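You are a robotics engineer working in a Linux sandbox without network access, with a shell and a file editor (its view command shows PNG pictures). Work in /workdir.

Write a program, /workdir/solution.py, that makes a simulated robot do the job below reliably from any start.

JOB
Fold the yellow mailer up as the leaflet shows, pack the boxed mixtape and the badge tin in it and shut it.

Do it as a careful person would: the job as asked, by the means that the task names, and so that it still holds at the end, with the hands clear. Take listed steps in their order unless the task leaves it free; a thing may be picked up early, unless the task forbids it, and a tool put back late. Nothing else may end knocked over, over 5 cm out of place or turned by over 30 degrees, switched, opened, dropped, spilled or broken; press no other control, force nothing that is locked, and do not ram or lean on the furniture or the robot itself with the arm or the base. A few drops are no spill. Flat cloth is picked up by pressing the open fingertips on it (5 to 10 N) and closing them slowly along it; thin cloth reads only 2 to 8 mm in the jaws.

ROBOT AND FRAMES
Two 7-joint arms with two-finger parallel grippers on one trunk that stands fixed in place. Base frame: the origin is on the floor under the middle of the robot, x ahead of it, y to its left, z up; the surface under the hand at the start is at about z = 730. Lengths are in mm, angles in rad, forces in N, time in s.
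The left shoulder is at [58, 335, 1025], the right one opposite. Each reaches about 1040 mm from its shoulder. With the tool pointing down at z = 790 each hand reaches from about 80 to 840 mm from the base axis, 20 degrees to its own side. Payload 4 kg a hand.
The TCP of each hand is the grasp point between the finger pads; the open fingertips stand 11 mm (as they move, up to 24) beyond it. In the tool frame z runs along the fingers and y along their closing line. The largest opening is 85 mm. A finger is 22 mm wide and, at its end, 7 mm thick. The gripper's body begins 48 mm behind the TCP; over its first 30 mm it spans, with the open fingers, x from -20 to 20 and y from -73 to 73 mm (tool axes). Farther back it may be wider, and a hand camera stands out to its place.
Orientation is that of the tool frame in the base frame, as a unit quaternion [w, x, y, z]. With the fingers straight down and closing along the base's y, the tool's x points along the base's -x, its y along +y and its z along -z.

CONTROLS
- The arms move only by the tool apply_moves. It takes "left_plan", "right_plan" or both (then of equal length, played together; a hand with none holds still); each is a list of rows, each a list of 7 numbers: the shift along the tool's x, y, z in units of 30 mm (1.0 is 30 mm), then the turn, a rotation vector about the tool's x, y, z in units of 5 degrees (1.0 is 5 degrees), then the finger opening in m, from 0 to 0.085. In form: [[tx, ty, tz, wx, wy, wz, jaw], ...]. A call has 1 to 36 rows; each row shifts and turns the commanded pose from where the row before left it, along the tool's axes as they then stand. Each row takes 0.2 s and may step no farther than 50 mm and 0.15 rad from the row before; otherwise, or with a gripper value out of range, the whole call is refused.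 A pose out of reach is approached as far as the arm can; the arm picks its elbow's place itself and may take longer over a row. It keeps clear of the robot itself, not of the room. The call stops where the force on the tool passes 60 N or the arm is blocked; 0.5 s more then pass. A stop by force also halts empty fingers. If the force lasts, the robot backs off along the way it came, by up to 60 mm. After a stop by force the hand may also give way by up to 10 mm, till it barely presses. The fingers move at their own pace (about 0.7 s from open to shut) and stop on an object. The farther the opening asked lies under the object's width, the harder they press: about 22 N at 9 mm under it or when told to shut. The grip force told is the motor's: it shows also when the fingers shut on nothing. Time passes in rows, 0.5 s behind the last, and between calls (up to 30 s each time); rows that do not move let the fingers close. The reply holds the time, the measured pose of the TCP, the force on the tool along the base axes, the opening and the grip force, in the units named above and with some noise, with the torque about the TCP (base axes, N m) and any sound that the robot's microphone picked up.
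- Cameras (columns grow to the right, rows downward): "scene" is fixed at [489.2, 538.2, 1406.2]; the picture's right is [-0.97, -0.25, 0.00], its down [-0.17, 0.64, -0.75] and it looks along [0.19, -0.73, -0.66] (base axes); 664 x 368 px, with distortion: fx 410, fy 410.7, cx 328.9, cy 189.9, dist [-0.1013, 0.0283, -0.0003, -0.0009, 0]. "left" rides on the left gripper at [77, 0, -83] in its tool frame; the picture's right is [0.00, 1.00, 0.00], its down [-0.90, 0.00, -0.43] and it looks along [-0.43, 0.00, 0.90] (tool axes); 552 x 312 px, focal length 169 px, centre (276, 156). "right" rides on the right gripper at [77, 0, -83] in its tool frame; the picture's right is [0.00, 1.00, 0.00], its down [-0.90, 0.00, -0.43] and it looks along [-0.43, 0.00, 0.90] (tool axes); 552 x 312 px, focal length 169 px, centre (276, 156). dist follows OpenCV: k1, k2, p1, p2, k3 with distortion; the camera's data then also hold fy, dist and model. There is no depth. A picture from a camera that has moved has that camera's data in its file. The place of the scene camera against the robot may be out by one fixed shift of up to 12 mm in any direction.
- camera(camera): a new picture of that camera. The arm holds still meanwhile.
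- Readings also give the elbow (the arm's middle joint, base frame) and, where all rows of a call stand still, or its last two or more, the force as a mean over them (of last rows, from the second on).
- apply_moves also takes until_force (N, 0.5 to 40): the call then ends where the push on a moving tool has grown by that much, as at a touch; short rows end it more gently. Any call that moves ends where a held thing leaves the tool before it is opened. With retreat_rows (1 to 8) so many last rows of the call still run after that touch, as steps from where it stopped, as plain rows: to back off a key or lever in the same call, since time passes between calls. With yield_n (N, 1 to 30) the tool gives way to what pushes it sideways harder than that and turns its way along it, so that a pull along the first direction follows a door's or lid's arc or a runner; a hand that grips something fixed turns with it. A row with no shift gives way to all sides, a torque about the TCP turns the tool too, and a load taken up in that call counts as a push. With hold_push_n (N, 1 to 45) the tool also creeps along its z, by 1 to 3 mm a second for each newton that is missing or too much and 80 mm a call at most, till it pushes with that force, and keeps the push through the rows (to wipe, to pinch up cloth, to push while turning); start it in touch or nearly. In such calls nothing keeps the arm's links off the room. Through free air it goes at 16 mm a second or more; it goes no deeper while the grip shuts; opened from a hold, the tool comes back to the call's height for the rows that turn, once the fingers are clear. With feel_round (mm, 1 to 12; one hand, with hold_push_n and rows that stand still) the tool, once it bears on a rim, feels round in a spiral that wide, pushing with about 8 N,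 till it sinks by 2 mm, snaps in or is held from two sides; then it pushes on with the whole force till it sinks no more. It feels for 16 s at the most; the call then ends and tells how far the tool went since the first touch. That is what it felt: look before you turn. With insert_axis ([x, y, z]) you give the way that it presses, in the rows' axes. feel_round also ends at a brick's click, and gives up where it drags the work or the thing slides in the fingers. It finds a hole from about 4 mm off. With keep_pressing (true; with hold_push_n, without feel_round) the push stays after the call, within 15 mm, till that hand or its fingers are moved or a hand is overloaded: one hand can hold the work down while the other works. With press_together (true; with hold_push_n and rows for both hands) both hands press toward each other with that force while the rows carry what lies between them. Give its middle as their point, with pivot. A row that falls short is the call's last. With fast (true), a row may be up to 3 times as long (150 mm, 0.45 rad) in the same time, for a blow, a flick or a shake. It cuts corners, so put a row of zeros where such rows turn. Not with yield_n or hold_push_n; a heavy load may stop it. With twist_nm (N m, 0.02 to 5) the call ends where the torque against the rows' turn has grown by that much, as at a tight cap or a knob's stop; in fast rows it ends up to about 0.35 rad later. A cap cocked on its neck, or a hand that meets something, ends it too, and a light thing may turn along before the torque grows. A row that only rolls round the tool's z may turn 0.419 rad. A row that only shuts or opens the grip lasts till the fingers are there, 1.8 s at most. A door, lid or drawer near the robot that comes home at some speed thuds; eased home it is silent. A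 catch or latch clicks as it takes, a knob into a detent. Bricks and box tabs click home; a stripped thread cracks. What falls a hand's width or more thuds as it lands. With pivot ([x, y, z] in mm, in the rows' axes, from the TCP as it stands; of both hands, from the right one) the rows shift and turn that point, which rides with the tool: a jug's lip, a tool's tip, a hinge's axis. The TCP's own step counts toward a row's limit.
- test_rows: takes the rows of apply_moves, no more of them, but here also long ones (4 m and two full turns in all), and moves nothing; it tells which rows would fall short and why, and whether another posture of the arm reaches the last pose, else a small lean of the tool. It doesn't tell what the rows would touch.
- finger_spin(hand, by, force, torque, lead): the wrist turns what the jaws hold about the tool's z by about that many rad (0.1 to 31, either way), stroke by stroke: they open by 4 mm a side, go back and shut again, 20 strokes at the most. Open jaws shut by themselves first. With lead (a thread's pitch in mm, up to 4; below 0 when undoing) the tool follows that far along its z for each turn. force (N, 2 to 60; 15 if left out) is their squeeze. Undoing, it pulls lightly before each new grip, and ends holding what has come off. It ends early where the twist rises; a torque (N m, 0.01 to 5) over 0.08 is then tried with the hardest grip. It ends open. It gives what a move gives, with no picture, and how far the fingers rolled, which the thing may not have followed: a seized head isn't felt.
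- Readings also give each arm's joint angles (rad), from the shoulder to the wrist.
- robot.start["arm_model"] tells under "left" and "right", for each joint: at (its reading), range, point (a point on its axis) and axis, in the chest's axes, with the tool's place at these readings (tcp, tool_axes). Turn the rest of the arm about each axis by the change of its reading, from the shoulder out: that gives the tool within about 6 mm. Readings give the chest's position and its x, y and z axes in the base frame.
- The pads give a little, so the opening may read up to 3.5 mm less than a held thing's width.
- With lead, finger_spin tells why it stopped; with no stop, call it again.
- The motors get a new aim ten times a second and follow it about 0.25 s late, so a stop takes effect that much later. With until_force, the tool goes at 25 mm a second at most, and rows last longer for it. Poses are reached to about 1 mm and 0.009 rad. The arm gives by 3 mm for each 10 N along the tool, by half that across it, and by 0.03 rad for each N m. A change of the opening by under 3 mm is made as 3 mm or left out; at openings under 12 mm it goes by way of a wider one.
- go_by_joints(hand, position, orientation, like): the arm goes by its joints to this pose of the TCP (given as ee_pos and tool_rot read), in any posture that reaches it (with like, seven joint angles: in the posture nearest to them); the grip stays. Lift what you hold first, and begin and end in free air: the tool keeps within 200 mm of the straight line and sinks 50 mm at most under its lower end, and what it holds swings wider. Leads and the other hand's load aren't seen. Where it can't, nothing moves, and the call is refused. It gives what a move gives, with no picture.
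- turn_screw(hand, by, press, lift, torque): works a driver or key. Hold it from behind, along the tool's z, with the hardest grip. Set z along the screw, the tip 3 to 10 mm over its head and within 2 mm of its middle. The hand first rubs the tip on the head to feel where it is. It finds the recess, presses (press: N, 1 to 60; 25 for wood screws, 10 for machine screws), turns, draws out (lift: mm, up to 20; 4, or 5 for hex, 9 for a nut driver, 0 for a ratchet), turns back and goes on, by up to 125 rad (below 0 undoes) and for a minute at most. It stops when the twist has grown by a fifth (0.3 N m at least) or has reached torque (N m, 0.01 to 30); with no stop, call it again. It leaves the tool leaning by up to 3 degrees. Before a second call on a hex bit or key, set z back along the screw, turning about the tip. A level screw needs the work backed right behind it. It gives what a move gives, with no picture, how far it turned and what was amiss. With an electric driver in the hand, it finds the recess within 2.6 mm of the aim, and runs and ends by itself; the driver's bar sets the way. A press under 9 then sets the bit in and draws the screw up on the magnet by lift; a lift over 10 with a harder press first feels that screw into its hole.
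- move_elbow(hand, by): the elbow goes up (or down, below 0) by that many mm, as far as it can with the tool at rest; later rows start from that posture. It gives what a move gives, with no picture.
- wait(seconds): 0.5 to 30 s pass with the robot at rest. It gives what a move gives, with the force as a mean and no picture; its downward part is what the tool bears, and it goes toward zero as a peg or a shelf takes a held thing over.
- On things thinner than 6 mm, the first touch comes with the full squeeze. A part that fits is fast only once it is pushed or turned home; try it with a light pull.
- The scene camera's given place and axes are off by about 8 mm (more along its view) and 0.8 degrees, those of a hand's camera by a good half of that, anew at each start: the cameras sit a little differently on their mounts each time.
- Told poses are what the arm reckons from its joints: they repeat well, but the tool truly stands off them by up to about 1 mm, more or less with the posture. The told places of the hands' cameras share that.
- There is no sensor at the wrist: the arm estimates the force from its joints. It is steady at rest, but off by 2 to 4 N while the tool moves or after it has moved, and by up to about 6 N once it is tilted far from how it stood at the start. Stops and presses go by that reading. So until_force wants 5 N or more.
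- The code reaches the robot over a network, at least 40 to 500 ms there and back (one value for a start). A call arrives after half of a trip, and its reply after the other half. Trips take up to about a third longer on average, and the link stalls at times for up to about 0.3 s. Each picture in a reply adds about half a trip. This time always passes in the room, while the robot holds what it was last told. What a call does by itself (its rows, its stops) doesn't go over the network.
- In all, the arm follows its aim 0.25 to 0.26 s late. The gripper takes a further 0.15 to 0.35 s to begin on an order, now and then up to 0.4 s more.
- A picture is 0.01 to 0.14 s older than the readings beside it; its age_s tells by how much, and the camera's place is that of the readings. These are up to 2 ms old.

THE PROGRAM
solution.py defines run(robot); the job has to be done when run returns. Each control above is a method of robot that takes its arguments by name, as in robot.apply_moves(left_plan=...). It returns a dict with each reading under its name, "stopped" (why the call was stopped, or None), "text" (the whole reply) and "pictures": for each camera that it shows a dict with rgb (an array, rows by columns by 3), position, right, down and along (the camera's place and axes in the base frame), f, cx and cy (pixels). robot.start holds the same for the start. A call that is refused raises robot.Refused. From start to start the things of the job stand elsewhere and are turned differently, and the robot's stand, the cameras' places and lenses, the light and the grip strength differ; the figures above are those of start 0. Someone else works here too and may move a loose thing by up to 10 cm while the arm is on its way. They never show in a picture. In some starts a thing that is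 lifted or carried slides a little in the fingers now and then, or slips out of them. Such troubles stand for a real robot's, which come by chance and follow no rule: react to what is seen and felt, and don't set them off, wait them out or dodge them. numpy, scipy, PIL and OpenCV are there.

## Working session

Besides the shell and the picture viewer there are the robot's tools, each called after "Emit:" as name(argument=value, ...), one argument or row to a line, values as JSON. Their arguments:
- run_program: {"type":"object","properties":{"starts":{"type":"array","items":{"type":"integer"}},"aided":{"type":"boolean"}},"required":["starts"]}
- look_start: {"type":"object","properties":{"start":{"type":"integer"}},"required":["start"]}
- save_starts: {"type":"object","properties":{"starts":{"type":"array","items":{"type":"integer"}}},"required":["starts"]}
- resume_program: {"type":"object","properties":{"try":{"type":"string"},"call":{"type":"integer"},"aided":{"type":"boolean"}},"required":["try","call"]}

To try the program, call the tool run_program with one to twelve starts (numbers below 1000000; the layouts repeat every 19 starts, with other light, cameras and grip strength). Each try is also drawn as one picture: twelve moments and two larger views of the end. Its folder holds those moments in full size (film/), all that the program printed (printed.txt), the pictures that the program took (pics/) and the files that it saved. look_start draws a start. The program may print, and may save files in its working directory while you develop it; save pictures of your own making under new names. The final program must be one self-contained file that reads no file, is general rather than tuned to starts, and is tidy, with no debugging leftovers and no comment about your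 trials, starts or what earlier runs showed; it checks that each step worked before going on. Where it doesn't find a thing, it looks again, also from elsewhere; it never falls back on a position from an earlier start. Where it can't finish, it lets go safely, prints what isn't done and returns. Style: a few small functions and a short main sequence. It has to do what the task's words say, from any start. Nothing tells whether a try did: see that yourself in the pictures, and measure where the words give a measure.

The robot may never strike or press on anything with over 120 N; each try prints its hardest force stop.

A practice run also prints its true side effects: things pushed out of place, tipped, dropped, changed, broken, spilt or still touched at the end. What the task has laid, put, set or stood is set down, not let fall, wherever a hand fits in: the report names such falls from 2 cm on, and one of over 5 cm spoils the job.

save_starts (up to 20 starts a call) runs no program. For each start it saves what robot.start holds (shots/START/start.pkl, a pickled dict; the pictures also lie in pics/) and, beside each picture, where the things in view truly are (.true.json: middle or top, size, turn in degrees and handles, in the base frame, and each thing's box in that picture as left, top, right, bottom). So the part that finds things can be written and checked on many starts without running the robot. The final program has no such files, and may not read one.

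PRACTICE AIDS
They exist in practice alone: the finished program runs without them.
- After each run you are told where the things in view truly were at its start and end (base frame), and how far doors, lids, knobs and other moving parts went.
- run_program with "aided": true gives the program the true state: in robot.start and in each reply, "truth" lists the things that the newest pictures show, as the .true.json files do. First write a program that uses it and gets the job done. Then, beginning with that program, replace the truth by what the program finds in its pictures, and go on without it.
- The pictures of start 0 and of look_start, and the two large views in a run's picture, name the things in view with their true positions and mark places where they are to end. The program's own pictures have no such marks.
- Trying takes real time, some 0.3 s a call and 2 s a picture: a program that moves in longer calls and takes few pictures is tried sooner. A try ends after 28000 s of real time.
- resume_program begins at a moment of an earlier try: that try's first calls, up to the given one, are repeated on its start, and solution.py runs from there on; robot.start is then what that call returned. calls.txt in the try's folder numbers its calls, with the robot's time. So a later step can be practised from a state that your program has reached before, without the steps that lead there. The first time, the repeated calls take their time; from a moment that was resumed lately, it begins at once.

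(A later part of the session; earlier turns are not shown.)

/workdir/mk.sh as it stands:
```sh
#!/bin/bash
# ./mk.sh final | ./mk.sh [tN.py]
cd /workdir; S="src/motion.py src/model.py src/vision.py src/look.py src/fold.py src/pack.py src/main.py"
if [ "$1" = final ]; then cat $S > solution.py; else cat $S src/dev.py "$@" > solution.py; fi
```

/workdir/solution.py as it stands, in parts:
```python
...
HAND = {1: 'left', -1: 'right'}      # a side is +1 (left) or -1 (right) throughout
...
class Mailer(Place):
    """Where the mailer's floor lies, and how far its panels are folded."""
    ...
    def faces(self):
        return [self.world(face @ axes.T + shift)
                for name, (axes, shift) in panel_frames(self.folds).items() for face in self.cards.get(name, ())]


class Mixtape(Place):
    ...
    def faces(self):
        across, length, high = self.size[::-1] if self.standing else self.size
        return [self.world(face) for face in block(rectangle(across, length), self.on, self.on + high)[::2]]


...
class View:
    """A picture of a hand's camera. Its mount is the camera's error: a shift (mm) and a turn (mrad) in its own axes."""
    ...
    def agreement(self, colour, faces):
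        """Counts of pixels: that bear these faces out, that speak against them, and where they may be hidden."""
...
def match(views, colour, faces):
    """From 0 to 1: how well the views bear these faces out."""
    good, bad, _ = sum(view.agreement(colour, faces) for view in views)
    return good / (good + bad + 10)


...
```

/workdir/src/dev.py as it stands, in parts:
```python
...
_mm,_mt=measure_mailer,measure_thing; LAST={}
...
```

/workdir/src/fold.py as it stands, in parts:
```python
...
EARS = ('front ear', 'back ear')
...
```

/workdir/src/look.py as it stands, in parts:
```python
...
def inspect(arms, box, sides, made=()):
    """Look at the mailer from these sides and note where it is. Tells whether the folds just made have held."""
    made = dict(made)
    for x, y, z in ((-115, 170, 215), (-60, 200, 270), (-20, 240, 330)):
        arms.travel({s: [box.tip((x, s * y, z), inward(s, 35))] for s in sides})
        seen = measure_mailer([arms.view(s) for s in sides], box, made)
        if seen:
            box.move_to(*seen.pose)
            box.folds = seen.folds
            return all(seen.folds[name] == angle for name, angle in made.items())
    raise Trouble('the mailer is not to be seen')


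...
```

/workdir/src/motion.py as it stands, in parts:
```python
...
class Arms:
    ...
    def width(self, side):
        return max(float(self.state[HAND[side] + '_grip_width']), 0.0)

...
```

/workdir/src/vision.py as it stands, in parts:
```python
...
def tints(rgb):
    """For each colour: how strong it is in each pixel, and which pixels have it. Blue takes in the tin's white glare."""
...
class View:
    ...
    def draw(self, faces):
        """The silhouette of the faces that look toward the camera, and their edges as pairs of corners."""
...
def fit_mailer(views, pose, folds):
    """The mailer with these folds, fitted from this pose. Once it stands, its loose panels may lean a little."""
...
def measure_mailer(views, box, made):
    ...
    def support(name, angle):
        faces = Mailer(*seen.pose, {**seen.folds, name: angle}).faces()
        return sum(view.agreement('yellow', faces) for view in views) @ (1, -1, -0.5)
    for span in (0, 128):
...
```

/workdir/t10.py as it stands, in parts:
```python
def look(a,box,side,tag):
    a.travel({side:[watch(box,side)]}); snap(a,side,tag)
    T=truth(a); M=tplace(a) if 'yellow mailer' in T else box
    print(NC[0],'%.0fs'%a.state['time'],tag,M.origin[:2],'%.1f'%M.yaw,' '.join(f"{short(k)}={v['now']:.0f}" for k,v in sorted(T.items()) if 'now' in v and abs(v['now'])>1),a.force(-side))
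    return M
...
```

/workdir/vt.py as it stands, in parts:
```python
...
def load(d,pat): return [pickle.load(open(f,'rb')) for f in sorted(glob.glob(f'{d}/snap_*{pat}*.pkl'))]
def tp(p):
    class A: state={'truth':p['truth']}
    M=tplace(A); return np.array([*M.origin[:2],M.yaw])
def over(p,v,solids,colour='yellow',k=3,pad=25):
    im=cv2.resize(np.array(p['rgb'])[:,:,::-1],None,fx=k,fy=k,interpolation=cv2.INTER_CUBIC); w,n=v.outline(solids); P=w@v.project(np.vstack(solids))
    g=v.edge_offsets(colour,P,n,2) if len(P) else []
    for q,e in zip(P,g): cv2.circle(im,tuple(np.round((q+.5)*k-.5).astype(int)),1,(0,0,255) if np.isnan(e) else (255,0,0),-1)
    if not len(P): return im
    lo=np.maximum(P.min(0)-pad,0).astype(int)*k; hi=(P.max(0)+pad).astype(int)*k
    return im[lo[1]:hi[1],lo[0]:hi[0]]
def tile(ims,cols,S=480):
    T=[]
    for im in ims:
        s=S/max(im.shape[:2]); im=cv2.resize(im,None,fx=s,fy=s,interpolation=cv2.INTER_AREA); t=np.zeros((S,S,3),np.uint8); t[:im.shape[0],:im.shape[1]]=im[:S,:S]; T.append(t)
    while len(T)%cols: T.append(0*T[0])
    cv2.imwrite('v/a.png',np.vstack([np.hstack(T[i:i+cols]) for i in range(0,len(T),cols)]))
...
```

```bash
cd /workdir && cat > vx.py <<'E'
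import glob,pickle,sys,time,os
_cwd=os.getcwd(); os.chdir('/tmp'); sys.path.insert(0,'/workdir')
import solution as S
from solution import *
os.chdir(_cwd)
from vt import over,tile,tp
def ld(d,n): return pickle.load(open(glob.glob(f'runs/{d}/snap_{n:03d}_*')[0],'rb'))
def vw(p): return View(p,p['mount'].copy())
NAMES={'front wall':'front','back wall':'back','lid':'lid','tuck flap':'tuck'}
for s,h in HAND.items(): NAMES.update({f'{h} outer wall':('outer',s),f'{h} wall top':('top',s),f'{h} inner wall':('inner',s),f'{h} front ear':('front ear',s),f'{h} back ear':('back ear',s),f'{h} lid wing':('wing',s)})
def tfolds(d,n):
    F={}
    for f in sorted(glob.glob(f'runs/{d}/snap_*')):
        if int(os.path.basename(f)[5:8])<=n:
            for x in pickle.load(open(f,'rb'))['truth'] or []:
                if 'now' in x: F[NAMES[x['name'][14:]]]=x['now']
    return F
E
cat > /tmp/a.py <<'E'
import sys; sys.path.insert(0,'/workdir')
from vx import *
ims=[]
for d,n in (('043_start4',53),('043_start4',59),('043_start18',59),('043_start18',53)):
    p=ld(d,n); v=vw(p); F=tfolds(d,n); M=Mailer(*tp(p),F); print(M.pose,match([v],'yellow',M.faces()),v.agreement('yellow',M.faces()))
    ims.append(over(p,v,M.faces(),k=4))
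tile(ims,2,700)
E
python /tmp/a.py
```

```text
[515.8   -6.6    1.69] 0.9955805011711671 [22527    90  1202]
[514.61  -5.55   0.81] 0.9952970184009863 [21798    93  1226]
[514.67  -3.3   -0.72] 0.9949719931195695 [22559   104  1549]
[514.6  -3.   -0.9] 0.995836766555358 [22963    86  1459]
```

View /workdir/v/a.png

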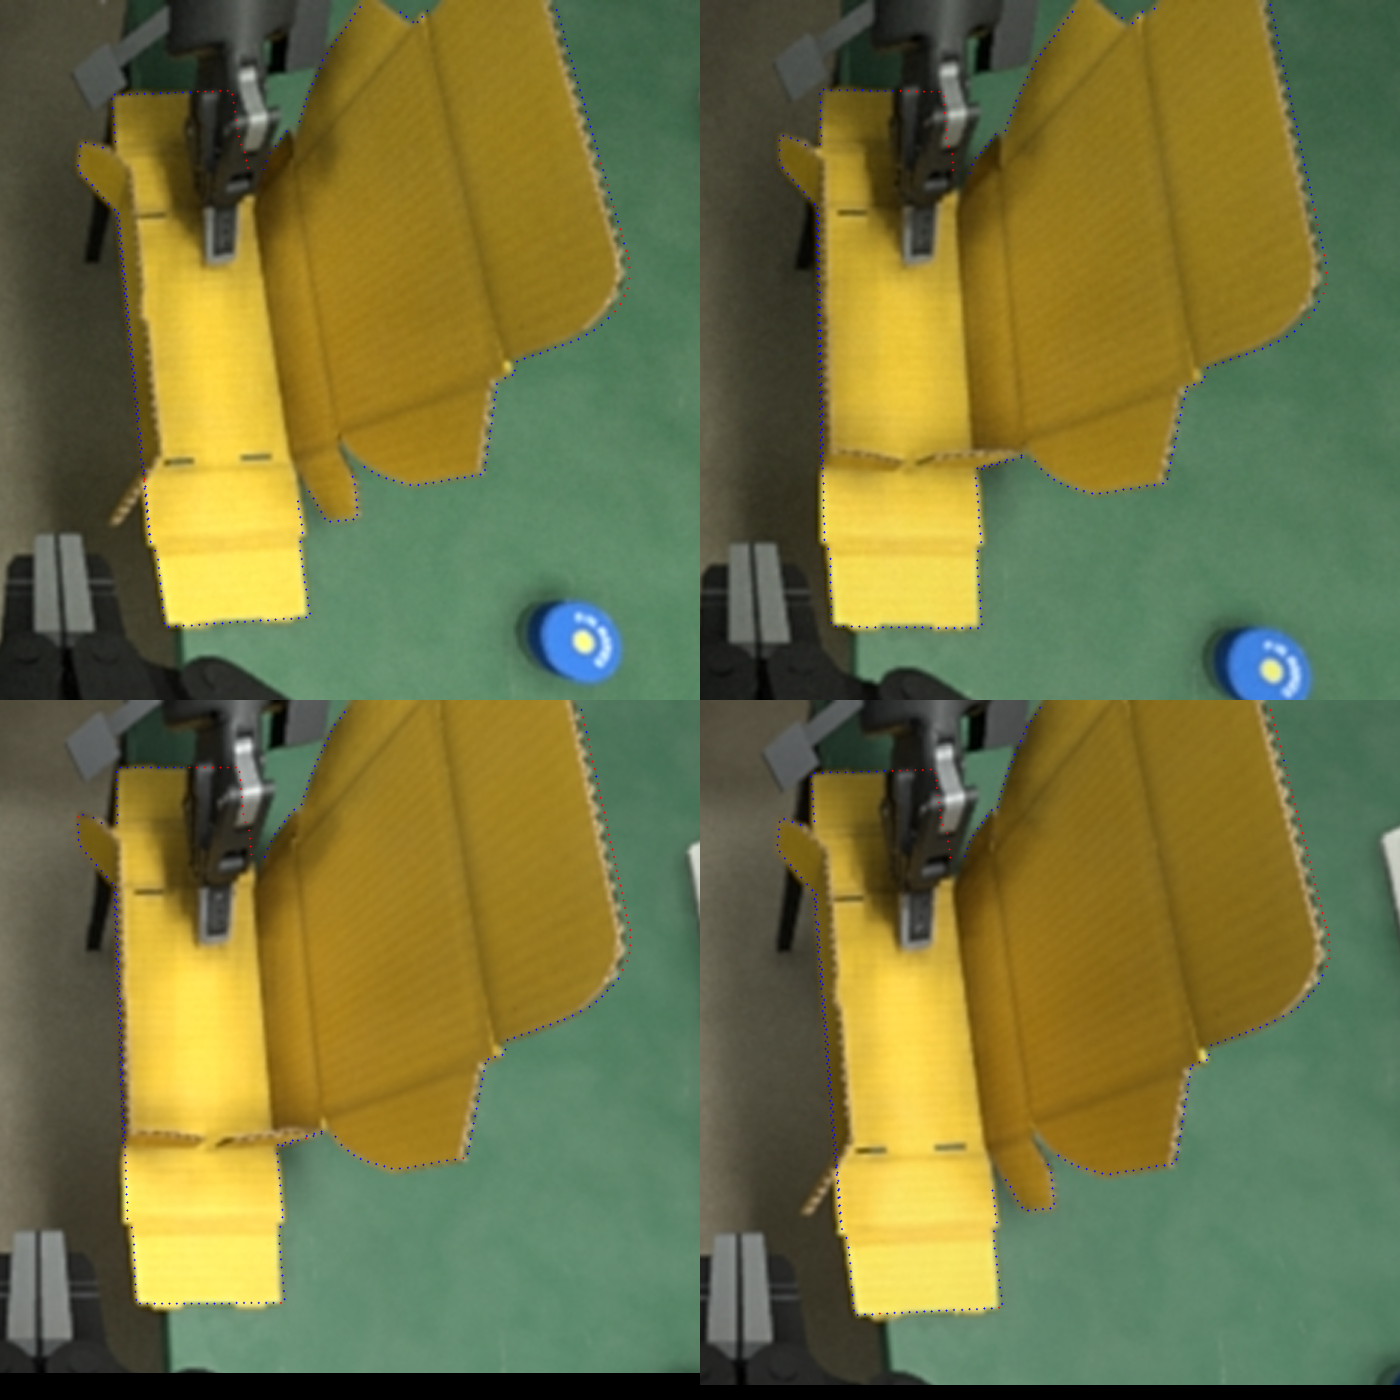

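```bash
cd /workdir && cat > /tmp/a.py <<'E'
import sys; sys.path.insert(0,'/workdir')
from vx import *
ims=[]
for d,n,pose in (('043_start4',59,(516.4,-6.3,1.7)),('043_start18',59,(514.7,-4.7,-0.8))):
    p=ld(d,n); v=vw(p); F={'back':86,'front':88,**{(e,1):-20 for e in EARS},**{(e,-1):88 for e in EARS}}
    M=fit_mailer([v],pose,F); print(M.pose,tp(p),match([v],'yellow',M.faces()),v.agreement('yellow',M.faces()),{k:round(x) for k,x in M.folds.items()})
    print({k:round(x) for k,x in tfolds(d,n).items()})
    ims.append(over(p,v,M.faces(),k=4))
    q=dict(p,rgb=np.array(p['rgb'])*v.tints['yellow'][1][...,None].astype(np.uint8)); ims.append(over(q,v,M.faces(),k=4))
tile(ims,2,700)
E
python /tmp/a.py
```

```text
[515.05  -5.58   0.9 ] [514.61  -5.55   0.81] 0.99584 [21784    81   991] {'back': 83, 'front': 87, ('front ear', 1): -36, ('back ear', 1): -22, ('front ear', -1): 88, ('back ear', -1): 88, 'lid': -2, 'tuck': 0, ('wing', 1): 4, ('wing', -1): -1}
{('front ear', -1): 85, ('front ear', 1): -36, ('inner', -1): 0, ('top', -1): 0, ('outer', -1): 0, ('inner', 1): 0, ('top', 1): 0, ('outer', 1): 0, 'front': 85, ('back ear', -1): 89, ('back ear', 1): -22, 'back': 80, ('wing', -1): 0, ('wing', 1): 7, 'tuck': -1, 'lid': 1}
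[520.87  -4.92  -0.79] [514.67  -3.3   -0.72] 0.9840891010342084 [22266   350  1310] {'back': 86, 'front': 87, ('front ear', 1): -40, ('back ear', 1): -18, ('front ear', -1): 88, ('back ear', -1): 88, 'lid': -2, 'tuck': -1, ('wing', 1): 5, ('wing', -1): 2}
{('front ear', 1): -34, ('front ear', -1): 88, ('inner', -1): 0, ('top', -1): 0, ('top', 1): 0, ('outer', 1): 0, ('inner', 1): 0, ('outer', -1): 0, 'front': 84, ('back ear', 1): -24, ('back ear', -1): 87, 'back': 81, ('wing', 1): 8, ('wing', -1): 0, 'lid': 1, 'tuck': -1}
```

View /workdir/v/a.png

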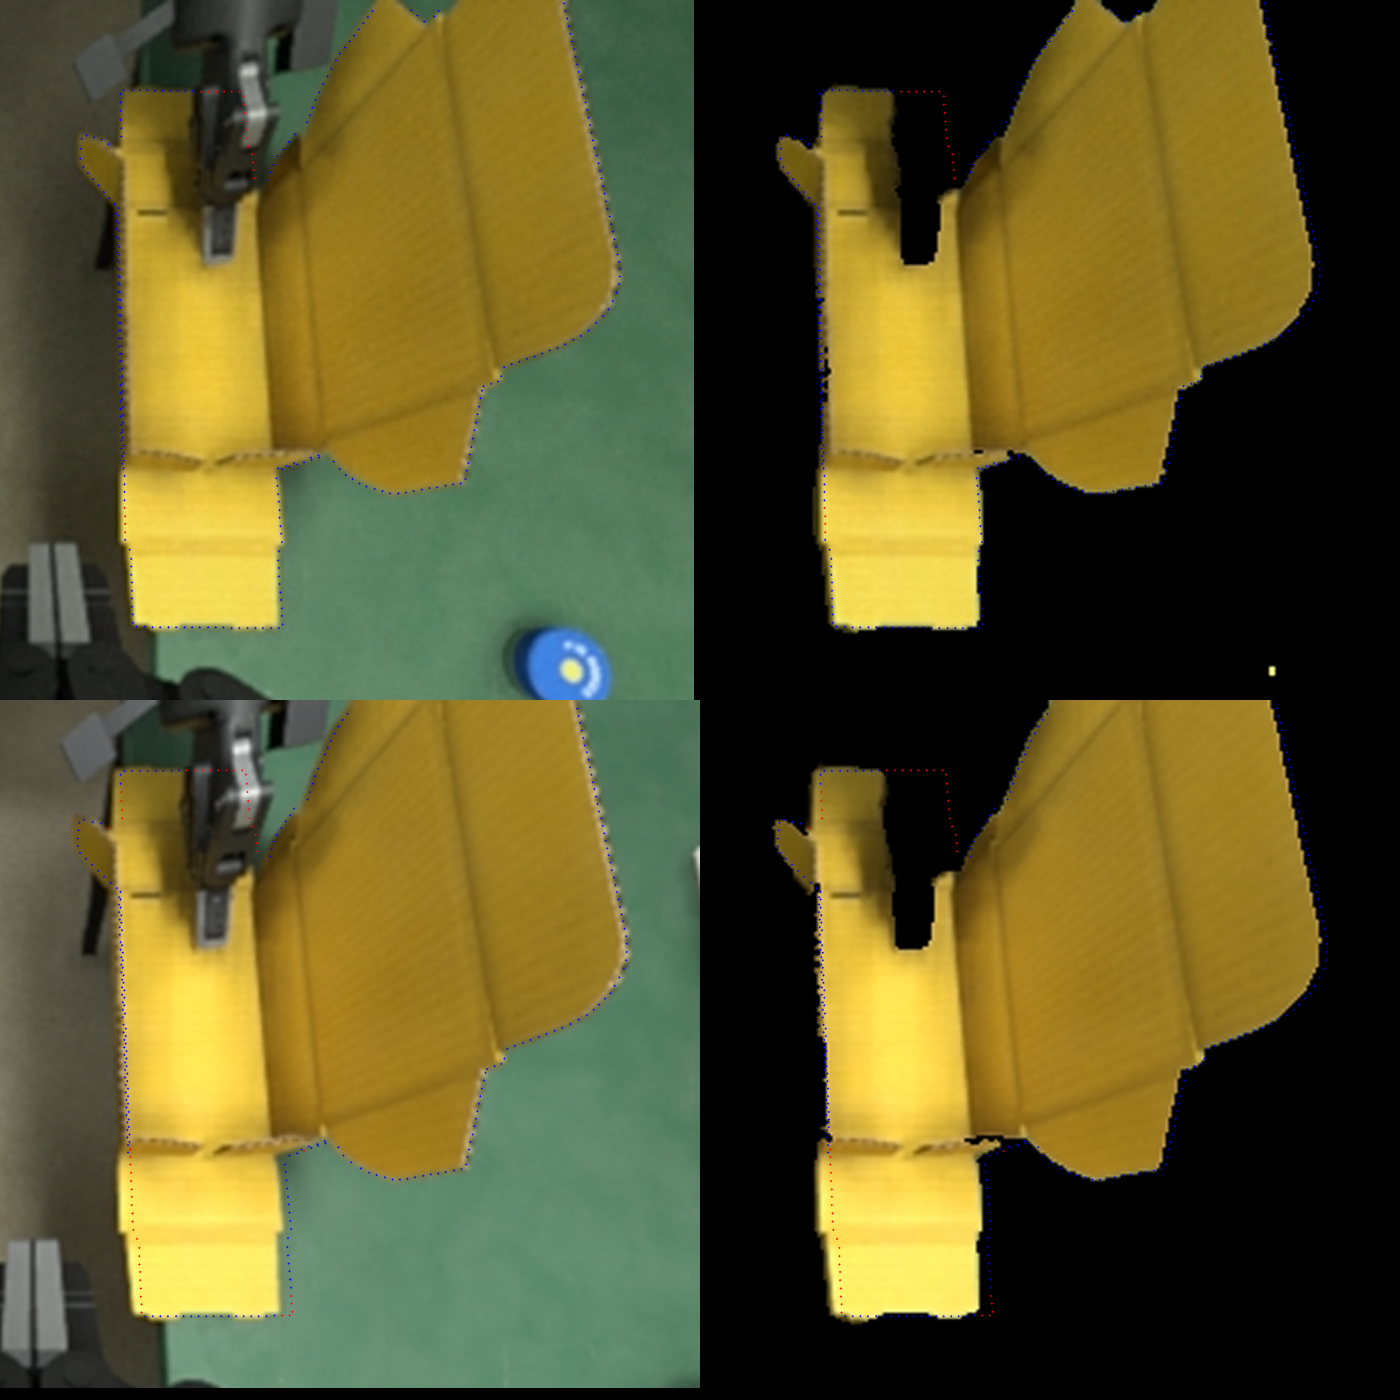

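```bash
cd /workdir && python - <<'E'
import re
def sub(f,a,b):
    s=open(f).read(); assert s.count(a)==1,(f,a,s.count(a)); open(f,'w').write(s.replace(a,b))
sub('src/vision.py',"@ (1, -1, -0.5)","@ (0, -1, -0.5)")
sub('src/look.py',"((-115, 170, 215), (-60, 200, 270), (-20, 240, 330))","((-160, 160, 205), (-180, 200, 270), (-20, 240, 330))")
E
cat > sub.py <<'E'
def sub(f,a,b):
    f='/workdir/src/'+f+'.py'; s=open(f).read(); assert s.count(a)==1,(f,a,s.count(a)); open(f,'w').write(s.replace(a,b))
E
./mk.sh; cat > /tmp/a.py <<'E'
import sys; sys.path.insert(0,'/workdir')
from vx import *
for d,n,pose in (('043_start4',59,(516.4,-6.3,1.7)),('043_start18',59,(514.7,-4.7,-0.8)),('043_start4',53,(516.4,-6.3,1.7))):
    p=ld(d,n); v=vw(p); F={'back':86,'front':88,**{(e,s):-20 for e in EARS for s in HAND}}
    M=S._mm([v],Mailer(*pose,F),{(e,-1):88 for e in EARS}); print(M.pose,M.folds)
E
python /tmp/a.py; cat fake.py | head -70; cat kin.py | head -40
```

```text
[515.17  -5.6    0.96] {'back': 86, 'front': 88, ('front ear', 1): -20, ('front ear', -1): np.int64(-12), ('back ear', 1): -20, ('back ear', -1): 88}
[520.52  -4.56  -1.12] {'back': 86, 'front': 88, ('front ear', 1): -20, ('front ear', -1): np.int64(-12), ('back ear', 1): -20, ('back ear', -1): 88}
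[516.42  -6.31   1.76] {'back': 86, 'front': 88, ('front ear', 1): -20, ('front ear', -1): 88, ('back ear', 1): -20, ('back ear', -1): np.int64(-22)}
"""kinematic dry run: reach, joint limits, hand-hand and hand-table clearance"""
import sys,pickle,numpy as np,importlib
from scipy.spatial import cKDTree
from scipy.spatial.transform import Rotation as Rot
import kin
def reach(j): return np.sqrt(57.5**2-(j/2-5.5)**2)-33
def cloud(j):
    P=[]; r=reach(j)
    for s in np.r_[np.arange(0,190,4.)]:
        y=np.interp(s,[0,8,48,85,100,125,190],[7,11,31.5,61,55,37.5,42])+j/2*np.interp(s,[0,48,85,100],[1,1,0.3,0])
        x=11 if s<37 else 19.5 if s<100 else 37.5
        ys=np.linspace(-y,y,int(y/2.5)+2); xs=np.linspace(-x,x,int(x/2.5)+2)
        if s>=115: pts=[(y*np.cos(t),y*np.sin(t)) for t in np.linspace(0,6.28,40)]
        else: pts=[(a,b) for a in(-x,x) for b in ys]+[(a,b) for a in xs for b in(-y,y)]
        P+=[(a,b,r-s) for a,b in pts if s>55 or abs(b)>=j/2-0.1]
    box=lambda xs,ys,zs:[(a,b,c) for a in np.linspace(*xs,8) for b in np.linspace(*ys,8) for c in np.linspace(*zs,5)]
    P+=box((64,90),(-13,13),(-108,-83))+box((-60,-35),(-20,20),(-142,-108))+box((35,80),(-47,47),(-165,-140))
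    P+=[(45*np.cos(t),45*np.sin(t),z) for t in np.linspace(0,6.28,24) for z in np.arange(-340,-170,12)]
    return np.array(P)
class Fake:
    class Refused(Exception): pass
    def __init__(s,start=4,edge=484):
        s.start=pickle.load(open(f'shots/{start}/start.pkl','rb')); s.st=dict(s.start); s.n=0; s.edge=edge; s.P={}; s.q={}; s.j={}
        for h in('left','right'):
            w,x,y,z=s.st[h+'_tool_rot']; s.P[h]=(np.array(s.st[h+'_ee_pos']),Rot.from_quat([x,y,z,w]).as_matrix()); s.q[h]=np.array(s.st[h+'_joint angles']); s.j[h]=85.
    obst={}
    def box(s,M,only=None,**f):
        import cv2; S=sys.modules['solution']; folds={}
        for k,v in f.items():
            if k[0] in 'LR': folds[k[1:].replace('_',' '),1 if k[0]=='L' else -1]=v
            elif k in S.PANELS: folds[k]=v
            else:
                for sd in(1,-1): folds[k.replace('_',' '),sd]=v
        fr=S.panel_frames(folds); s.obst={}
        for n,(par,_,_,o) in S.PANELS.items():
            nm=n if isinstance(n,str) else 'LR'[n[1]<0]+n[0]
            if n=='floor' or (only and not any(w in nm for w in only)): continue
            o=np.array(o,np.float32); lo,hi=o.min(0),o.max(0)
            G=[(x,y,1.5) for x in np.linspace(lo[0],hi[0],int((hi-lo)[0]/3)+2) for y in np.linspace(lo[1],hi[1],int((hi-lo)[1]/3)+2) if cv2.pointPolygonTest(o,(float(x),float(y)),True)>-0.01]
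            s.obst[nm]=cKDTree(M.world(np.array(G)@fr[n][0].T+fr[n][1]))
    def pts(s,h): return cloud(s.j[h])@s.P[h][1].T+s.P[h][0]
    def reply(s,stopped=None):
        for h in s.P:
            x,y,z,w=Rot.from_matrix(s.P[h][1]).as_quat(); s.st.update({h+'_ee_pos':list(s.P[h][0]),h+'_tool_rot':[w,x,y,z],h+'_grip_width':s.j[h]})
        s.st['stopped']=stopped; return dict(s.st)
    def apply_moves(s,left_plan=None,right_plan=None,**o):
        s.n+=1; plans={h:p for h,p in(('left',left_plan),('right',right_plan)) if p}; W={}; stop=None
        def warn(k,v,f=min): W[k]=f(W.get(k,v),v)
        N=len(next(iter(plans.values()))); s.st['time']+=0.2*N+0.7
        for i in range(N):
            for h,pl in plans.items():
                r=np.array(pl[i]); p,R=s.P[h]; s.P[h]=(p+R@r[:3]*30,R@Rot.from_rotvec(np.radians(r[3:6]*5)).as_matrix()); s.j[h]=r[6]*1000
                p,R=s.P[h]; d=np.linalg.norm(p-309*R[:,2]-[58,335 if h=='left' else -335,1025])
                if d<258: warn(h+' near',d)
                if d>722: warn(h+' far',d,max)
                s.q[h],e=kin.ik(h,p,R,s.q[h],25)
                if e>5e-3: warn(h+' ik',e*1000,max)
                c=s.pts(h); z=c[c[:,0]>s.edge][:,2]
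                if len(z) and z.min()<732 and 'until_force' not in o and 'hold_push_n' not in o: warn(h+' table',z.min()-730)
                for nm,t in s.obst.items():
                    d=t.query(c,distance_upper_bound=9)[0].min()
                    if d<9: warn(h[0]+':'+nm,d-1.5)
                if 'until_force' in o and (c[:,2].min()<733 or i==N-2): stop='as much as was asked'
            if np.linalg.norm(s.P['left'][0]-s.P['right'][0])<450:
                d=cKDTree(s.pts('left')).query(s.pts('right'),distance_upper_bound=25)[0].min()
                if d<25: warn('hands',d)
            if stop: break
        if W:
            import traceback; f=[x for x in traceback.extract_stack() if x.name not in('move','travel','call','_dcall','apply_moves','press')][-1]
            print(s.n,f.name,f.lineno,{k:round(float(v),1) for k,v in W.items()})
import numpy as np,pickle
from scipy.spatial.transform import Rotation as Rot
from scipy.optimize import least_squares
st=pickle.load(open('/workdir/shots/0/start.pkl','rb'))
AM=st['arm_model']; CH=np.array(st['chest position'])
def rodr(a,t):
    K=np.array([[0,-a[2],a[1]],[a[2],0,-a[0]],[-a[1],a[0],0]]); return np.eye(3)+np.sin(t)*K+(1-np.cos(t))*K@K
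def fk(h,q,full=False):
    m=AM[h]; R=np.eye(3); t=np.zeros(3); pts=[];ax=[]
    for i in range(7):
        a=np.array(m['axis'][i]);a=a/np.linalg.norm(a); p=np.array(m['point'][i])
        pts.append(R@p+t+CH); ax.append(R@a)
        Ri=rodr(a,q[i]-m['at'][i]); t=t+R@(p-Ri@p); R=R@Ri
    p=R@m['tcp']+t+CH; Rt=R@np.array(m['tool_axes']).T
    return (p,Rt,np.array(pts),np.array(ax)) if full else (p,Rt)
def ik(h,p,R,q0=None,n=60):
    m=AM[h]; q=np.array(m['at'] if q0 is None else q0,float); lo,hi=np.array(m['range']).T
    for it in range(n):
        pp,RR,pts,ax=fk(h,q,True)
        e=np.r_[(p-pp)/300,Rot.from_matrix(R@RR.T).as_rotvec()]
        if np.linalg.norm(e)<1e-3: break
        J=np.vstack([np.cross(ax,pp-pts).T/300,ax.T]); w=np.ones(7)
        for k in range(3):
            Jw=J*w; dq=w*(Jw.T@np.linalg.solve(Jw@Jw.T+1e-3*np.eye(6),e))
            bad=((q>=hi-0.02)&(dq>0))|((q<=lo+0.02)&(dq<0))
            if not bad.any(): break
            w[bad]=0
        dq*=min(1,0.3/np.abs(dq).max()); q=np.clip(q+dq,lo+0.02,hi-0.02)
    return q,np.linalg.norm(e)
if __name__=='__main__':
    np.set_printoptions(precision=2,suppress=True,linewidth=150)
    print(fk('right',[0.305, 1.049, -0.59, 0.328, 0.375, 2.051, 2.599]))
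    from lib import *
    np.set_printoptions(precision=2,suppress=True,linewidth=150)
    # for TCP places, the largest tilt of the tool z toward each compass direction (right arm)
    for p in ([520,0,750],[620,0,750],[620,-150,750],[620,150,750],[720,0,750],[800,0,750],[880,0,750],[520,-200,750]):
        out=[]
        for az in range(0,360,45):
            best=None;q=None
            for t in range(0,95,10):
```

```bash
cd /workdir && cat > /tmp/a.py <<'E'
import sys; sys.path.insert(0,'/workdir')
from vx import *
def agree(v,faces,k):
    model, seen = v.draw(faces)[0], v.tints['yellow'][1]
    near = cv2.connectedComponents((model | seen).astype(np.uint8))[1]
    stray = np.isin(near, np.unique(near[model > 0])) & (cv2.dilate(model, np.ones((k, k))) == 0)
    missing, bare = ~seen & (cv2.erode(model, np.ones((3, 3))) > 0), v.tints['green'][1]
    return np.sum(stray | missing & bare)+.5*np.sum(missing & ~bare)
for d,n,pose in (('043_start4',59,(516.4,-6.3,1.7)),('043_start18',59,(514.7,-4.7,-0.8)),('043_start4',53,(516.4,-6.3,1.7))):
    p=ld(d,n); v=vw(p); F={'back':86,'front':88,**{(e,1):-20 for e in EARS},**{(e,-1):88 for e in EARS}}
    M=fit_mailer([v],pose,F)
    for e in EARS:
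      for k in (3,5):
        r=np.array([agree(v,Mailer(*M.pose,{**M.folds,(e,-1):a}).faces(),k) for a in range(88,-43,-10)]); print(n,e,k,r[0]-r)
E
python /tmp/a.py
```

```text
59 front ear 3 [ 0.  0.  0.  0.  0.  0.  0.  0.  0. 17. 44. 20.  8.  5.]
59 front ear 5 [ 0.  0.  0.  0.  0.  0.  0.  0.  0. 16. 24. 11.  4.  2.]
59 back ear 3 [   0.     0.     1.    -4.   -18.   -51.5  -81.  -132.5 -196.5 -256.  -277.  -277.5 -262.5 -240.5]
59 back ear 5 [   0.     0.     1.    -4.   -18.   -51.5  -81.  -132.5 -196.5 -256.  -277.  -277.5 -262.5 -240.5]
59 front ear 3 [ 0.  0.  0.  0.  0.  0.  0.  0.  0. 29. 69. 54. 31. 23.]
59 front ear 5 [ 0.  0.  0.  0.  0.  0.  0.  0.  0. 29. 67. 58. 36. 28.]
59 back ear 3 [   0.     2.     7.    -6.5  -34.   -69.  -116.  -178.5 -245.5 -316.5 -300.5 -288.5 -266.5 -245.5]
59 back ear 5 [   0.     2.     7.    -6.5  -34.   -69.  -116.  -178.5 -245.5 -316.5 -300.5 -288.5 -266.5 -245.5]
53 front ear 3 [ 0.   0.   0.   0.   0.   0.   0.   0.   0.  17.  32.  19.5 24.5 26. ]
53 front ear 5 [ 0.   0.   0.   0.   0.   0.   0.   0.   0.  13.  14.  13.5 24.5 21. ]
53 back ear 3 [  0.    0.    1.   24.   57.   83.  112.  132.  162.  198.5 271.  313.5 295.5 223.5]
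53 back ear 5 [  0.    0.    3.   24.   56.   81.  112.  132.  161.  193.5 259.  283.5 278.5 226.5]
```

```bash
cd /workdir && python - <<'E'
from sub import sub
sub('vision',"seen.folds[name]) + 40","seen.folds[name]) + 120")
sub('fold',"pinched = 6 < arms.width(side) < 13","pinched = 7.5 < arms.width(side) < 12")
E
./mk.sh
```

```text
(no output)
```

Emit:
run_program(
  starts=[1,9,18],
  aided=true,
)

```text
start 1: the program ran to its end; ended at 336 s after 156 calls; force stops 0; side effects: none; picture: runs/044_start1/film.png
truly, at the start (base frame, mm): yellow mailer middle [623.0, 18.0, 731.0], turned -105.0 degrees; boxed mixtape middle [864.0, 165.0, 764.0], turned -95.0 degrees; yellow mailer inside top [627.0, 17.0, 733.0], turned -105.0 degrees; badge tin middle [657.0, -257.0, 740.0], turned -101.0 degrees; yellow mailer left front ear middle [581.0, 156.0, 731.0], turned to -0.0 degrees (shut 90.0, open 0.0); yellow mailer right inner wall middle [576.0, -159.0, 731.0], turned to 0.0 degrees (shut 90.0, open 0.0); yellow mailer left wall top middle [663.0, 169.0, 731.0], turned to 0.0 degrees (shut 90.0, open 0.0); yellow mailer left inner wall middle [670.0, 195.0, 731.0], turned to 0.0 degrees (shut 90.0, open 0.0); yellow mailer left outer wall middle [656.0, 142.0, 731.0], turned to 0.0 degrees (shut 90.0, open 0.0); yellow mailer right wall top middle [583.0, -132.0, 731.0], turned to 0.0 degrees (shut 90.0, open 0.0); yellow mailer front wall middle [549.0, 38.0, 731.0], turned to 0.0 degrees (shut 90.0, open 0.0); yellow mailer right front ear middle [518.0, -81.0, 731.0], turned to -0.0 degrees (shut 90.0, open 0.0); yellow mailer right outer wall middle [590.0, -105.0, 731.0], turned to 0.0 degrees (shut 90.0, open 0.0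); yellow mailer right back ear middle [664.0, -119.0, 731.0], turned to 0.0 degrees (shut 90.0, open 0.0); yellow mailer left back ear middle [727.0, 117.0, 731.0], turned to 0.0 degrees (shut 90.0, open 0.0); yellow mailer back wall middle [697.0, -1.0, 731.0], turned to -0.0 degrees (shut 90.0, open 0.0)
truly, at the end (base frame, mm): yellow mailer middle [576.0, -13.0, 731.0], turned -93.0 degrees; boxed mixtape middle [576.0, 20.0, 741.0], turned -89.0 degrees; yellow mailer inside top [580.0, -13.0, 733.0], turned -93.0 degrees; badge tin middle [657.0, -257.0, 740.0], turned -101.0 degrees; yellow mailer right lid wing middle [626.0, -125.0, 833.0], turned to -1.7 degrees (shut 90.0, open 0.0); yellow mailer left lid wing middle [636.0, 94.0, 833.0], turned to -1.3 degrees (shut 90.0, open 0.0); yellow mailer right wall top middle [572.0, -113.0, 780.0], turned to 93.8 degrees (shut 90.0, open 0.0); yellow mailer right outer wall middle [572.0, -117.0, 756.0], turned to 89.4 degrees (shut 90.0, open 0.0); yellow mailer left wall top middle [581.0, 87.0, 781.0], turned to 89.8 degrees (shut 90.0, open 0.0); yellow mailer tuck flap middle [634.0, -16.0, 903.0], turned to -3.2 degrees (shut 90.0, open 0.0); yellow mailer left outer wall middle [581.0, 90.0, 756.0], turned to 89.4 degrees (shut 90.0, open 0.0); yellow mailer left inner wall middle [581.0, 83.0, 757.0], turned to 89.4 degrees (shut 90.0, open 0.0); yellow mailer lid middle [631.0, -16.0, 831.0], turned to -0.8 degrees (shut 90.0, open 0.0); yellow mailer front wall middle [524.0, -11.0, 756.0], turned to 89.5 degrees (shut 90.0, open 0.0); yellow mailer back wall middle [629.0, -16.0, 756.0], turned to 89.4 degrees (shut 90.0, open 0.0)
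truly, parts that move: yellow mailer left front ear turns from 90 (shut) to 0 (open) degrees: -0 at the start, -57.6 to 165.6 on the way, 89.4 at the end; yellow mailer right inner wall turns from 90 (shut) to 0 (open) degrees: 0 at the start, 0 to 111.4 on the way, 85.4 at the end; yellow mailer left wall top turns from 90 (shut) to 0 (open) degrees: 0 at the start, 0 to 93.6 on the way, 89.8 at the end; yellow mailer left inner wall turns from 90 (shut) to 0 (open) degrees: 0 at the start, 0 to 108.1 on the way, 89.4 at the end; yellow mailer left outer wall turns from 90 (shut) to 0 (open) degrees: 0 at the start, 0 to 90.5 on the way, 89.4 at the end; yellow mailer right wall top turns from 90 (shut) to 0 (open) degrees: 0 at the start, -0.1 to 94.9 on the way, 93.8 at the end; yellow mailer front wall turns from 90 (shut) to 0 (open) degrees: 0 at the start, -1 to 154.4 on the way, 89.5 at the end; yellow mailer right front ear turns from 90 (shut) to 0 (open) degrees: -0 at the start, -57.6 to 163.6 on the way, 89.4 at the end
Stopped: stopped in row 8 (left hand): the arm was blocked; the commanded pose is now the measured one. Not done: pack the mixtape, pack the badge tin, shut the mailer.

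start 9: the program ran to its end; ended at 325 s after 142 calls; force stops 1, the hardest at 60 N; side effects: none; picture: runs/044_start9/film.png
truly, at the start (base frame, mm): yellow mailer middle [605.0, 107.0, 731.0], turned -59.0 degrees; boxed mixtape middle [720.0, 364.0, 764.0], turned -123.0 degrees; yellow mailer inside top [608.0, 109.0, 733.0], turned -59.0 degrees; badge tin middle [741.0, -242.0, 740.0], turned -72.0 degrees; yellow mailer right front ear middle [604.0, -37.0, 731.0], turned to -0.0 degrees (shut 90.0, open 0.0); yellow mailer front wall middle [539.0, 67.0, 731.0], turned to 0.0 degrees (shut 90.0, open 0.0); yellow mailer right outer wall middle [671.0, -3.0, 731.0], turned to 0.0 degrees (shut 90.0, open 0.0); yellow mailer right wall top middle [686.0, -27.0, 731.0], turned to 0.0 degrees (shut 90.0, open 0.0); yellow mailer right inner wall middle [700.0, -50.0, 731.0], turned to 0.0 degrees (shut 90.0, open 0.0); yellow mailer right back ear middle [733.0, 41.0, 731.0], turned to 0.0 degrees (shut 90.0, open 0.0); yellow mailer left front ear middle [476.0, 172.0, 731.0], turned to -0.0 degrees (shut 90.0, open 0.0); yellow mailer back wall middle [670.0, 147.0, 731.0], turned to -0.0 degrees (shut 90.0, open 0.0); yellow mailer left outer wall middle [538.0, 216.0, 731.0], turned to 0.0 degrees (shut 90.0, open 0.0); yellow mailer right lid wing middle [793.0, 93.0, 731.0], turned to 0.0 degrees (shut 90.0, open 0.0); yellow mailer left wall top middle [523.0, 240.0, 731.0], turned to 0.0 degrees (shut 90.0, open 0.0); yellow mailer lid middle [735.0, 186.0, 731.0], turned to -0.0 degrees (shut 90.0, open 0.0)
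truly, at the end (base frame, mm): yellow mailer middle [558.0, -5.0, 731.0], turned -90.0 degrees; boxed mixtape middle [562.0, 26.0, 741.0], turned -90.0 degrees; yellow mailer inside top [562.0, -5.0, 733.0], turned -90.0 degrees; badge tin middle [741.0, -242.0, 740.0], turned -72.0 degrees; yellow mailer right lid wing middle [607.0, -115.0, 833.0], turned to 0.8 degrees (shut 90.0, open 0.0); yellow mailer left lid wing middle [608.0, 104.0, 833.0], turned to 0.9 degrees (shut 90.0, open 0.0); yellow mailer right wall top middle [557.0, -106.0, 780.0], turned to 93.0 degrees (shut 90.0, open 0.0); yellow mailer left wall top middle [558.0, 95.0, 780.0], turned to 91.3 degrees (shut 90.0, open 0.0); yellow mailer right outer wall middle [557.0, -109.0, 756.0], turned to 89.4 degrees (shut 90.0, open 0.0); yellow mailer tuck flap middle [605.0, -6.0, 903.0], turned to 1.3 degrees (shut 90.0, open 0.0); yellow mailer right inner wall middle [557.0, -102.0, 756.0], turned to 86.1 degrees (shut 90.0, open 0.0); yellow mailer left outer wall middle [558.0, 98.0, 756.0], turned to 89.4 degrees (shut 90.0, open 0.0); yellow mailer lid middle [608.0, -6.0, 831.0], turned to 0.9 degrees (shut 90.0, open 0.0); yellow mailer front wall middle [505.0, -5.0, 756.0], turned to 89.5 degrees (shut 90.0, open 0.0); yellow mailer back wall middle [610.0, -6.0, 756.0], turned to 90.8 degrees (shut 90.0, open 0.0)
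truly, parts that move: yellow mailer right front ear turns from 90 (shut) to 0 (open) degrees: -0 at the start, -68.2 to 167.5 on the way, 89.4 at the end; yellow mailer front wall turns from 90 (shut) to 0 (open) degrees: 0 at the start, -0.9 to 157.6 on the way, 89.5 at the end; yellow mailer right outer wall turns from 90 (shut) to 0 (open) degrees: 0 at the start, 0 to 90.6 on the way, 89.4 at the end; yellow mailer right wall top turns from 90 (shut) to 0 (open) degrees: 0 at the start, 0 to 93.5 on the way, 93 at the end; yellow mailer right inner wall turns from 90 (shut) to 0 (open) degrees: 0 at the start, 0 to 110 on the way, 86.1 at the end; yellow mailer right back ear turns from 90 (shut) to 0 (open) degrees: 0 at the start, -50.5 to 161 on the way, 89.4 at the end; yellow mailer left front ear turns from 90 (shut) to 0 (open) degrees: -0 at the start, -68.2 to 166.4 on the way, 89.4 at the end; yellow mailer back wall turns from 90 (shut) to 0 (open) degrees: -0 at the start, -0.5 to 152.3 on the way, 90.8 at the end
Stopped: stopped in row 8 (left hand): the force on the tool passed its limit at 60 N (the readings are from after the stop); the commanded pose is now the measured one. Not done: pack the mixtape, pack the badge tin, shut the mailer.

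start 18: the program ran to its end; ended at 175 s after 76 calls; force stops 0; side effects: none; picture: runs/044_start18/film.png
truly, at the start (base frame, mm): yellow mailer middle [628.0, 31.0, 731.0], turned -92.0 degrees; boxed mixtape middle [604.0, 289.0, 764.0], turned -55.0 degrees; yellow mailer inside top [632.0, 31.0, 733.0], turned -92.0 degrees; badge tin middle [822.0, -286.0, 740.0], turned -93.0 degrees; yellow mailer left front ear middle [557.0, 157.0, 731.0], turned to -0.0 degrees (shut 90.0, open 0.0); yellow mailer left wall top middle [634.0, 187.0, 731.0], turned to 0.0 degrees (shut 90.0, open 0.0); yellow mailer left inner wall middle [635.0, 214.0, 731.0], turned to 0.0 degrees (shut 90.0, open 0.0); yellow mailer left outer wall middle [633.0, 159.0, 731.0], turned to 0.0 degrees (shut 90.0, open 0.0); yellow mailer front wall middle [551.0, 34.0, 731.0], turned to 0.0 degrees (shut 90.0, open 0.0); yellow mailer left back ear middle [708.0, 151.0, 731.0], turned to 0.0 degrees (shut 90.0, open 0.0); yellow mailer back wall middle [705.0, 28.0, 731.0], turned to -0.0 degrees (shut 90.0, open 0.0); yellow mailer left lid wing middle [786.0, 135.0, 731.0], turned to 0.0 degrees (shut 90.0, open 0.0); yellow mailer right front ear middle [548.0, -88.0, 731.0], turned to -0.0 degrees (shut 90.0, open 0.0)
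truly, at the end (base frame, mm): yellow mailer middle [516.0, -3.0, 731.0], turned -91.0 degrees; boxed mixtape middle [669.0, 384.0, 738.0], turned -88.0 degrees; yellow mailer inside top [520.0, -3.0, 733.0], turned -91.0 degrees; badge tin middle [822.0, -286.0, 740.0], turned -93.0 degrees; yellow mailer right lid wing middle [571.0, -113.0, 833.0], turned to 1.1 degrees (shut 90.0, open 0.0); yellow mailer left lid wing middle [574.0, 106.0, 833.0], turned to -1.7 degrees (shut 90.0, open 0.0); yellow mailer right inner wall middle [514.0, -120.0, 792.0], turned to 38.6 degrees (shut 90.0, open 0.0); yellow mailer right wall top middle [514.0, -138.0, 772.0], turned to 49.8 degrees (shut 90.0, open 0.0); yellow mailer left inner wall middle [518.0, 180.0, 732.0], turned to 0.0 degrees (shut 90.0, open 0.0); yellow mailer right outer wall middle [514.0, -123.0, 750.0], turned to 49.3 degrees (shut 90.0, open 0.0); yellow mailer left wall top middle [517.0, 153.0, 732.0], turned to 0.0 degrees (shut 90.0, open 0.0); yellow mailer tuck flap middle [575.0, -4.0, 903.0], turned to -1.1 degrees (shut 90.0, open 0.0); yellow mailer left back ear middle [580.0, 117.0, 754.0], turned to -23.6 degrees (shut 90.0, open 0.0); yellow mailer right back ear middle [546.0, -105.0, 756.0], turned to 86.1 degrees (shut 90.0, open 0.0); yellow mailer left front ear middle [452.0, 116.0, 755.0], turned to -34.1 degrees (shut 90.0, open 0.0); yellow mailer right front ear middle [484.0, -103.0, 755.0], turned to 89.0 degrees (shut 90.0, open 0.0)
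truly, parts that move: yellow mailer left front ear turns from 90 (shut) to 0 (open) degrees: -0 at the start, -67.3 to -0 on the way, -34.1 at the end; yellow mailer left wall top turns from 90 (shut) to 0 (open) degrees: 0 at the start, 0 to 0.1 on the way, 0 at the end; yellow mailer left inner wall turns from 90 (shut) to 0 (open) degrees: 0 at the start, 0 to 0 on the way, 0 at the end; yellow mailer left outer wall turns from 90 (shut) to 0 (open) degrees: 0 at the start, 0 to 0.2 on the way, 0 at the end; yellow mailer front wall turns from 90 (shut) to 0 (open) degrees: 0 at the start, -1 to 157.4 on the way, 89.7 at the end; yellow mailer left back ear turns from 90 (shut) to 0 (open) degrees: 0 at the start, -47.8 to 0 on the way, -23.6 at the end; yellow mailer back wall turns from 90 (shut) to 0 (open) degrees: -0 at the start, -0.5 to 152.7 on the way, 86.8 at the end; yellow mailer left lid wing turns from 90 (shut) to 0 (open) degrees: 0 at the start, -1.8 to 18.7 on the way, -1.7 at the end
Stopped: could not fold side wall. Not done: fold the mailer, pack the mixtape, pack the badge tin, shut the mailer.
```

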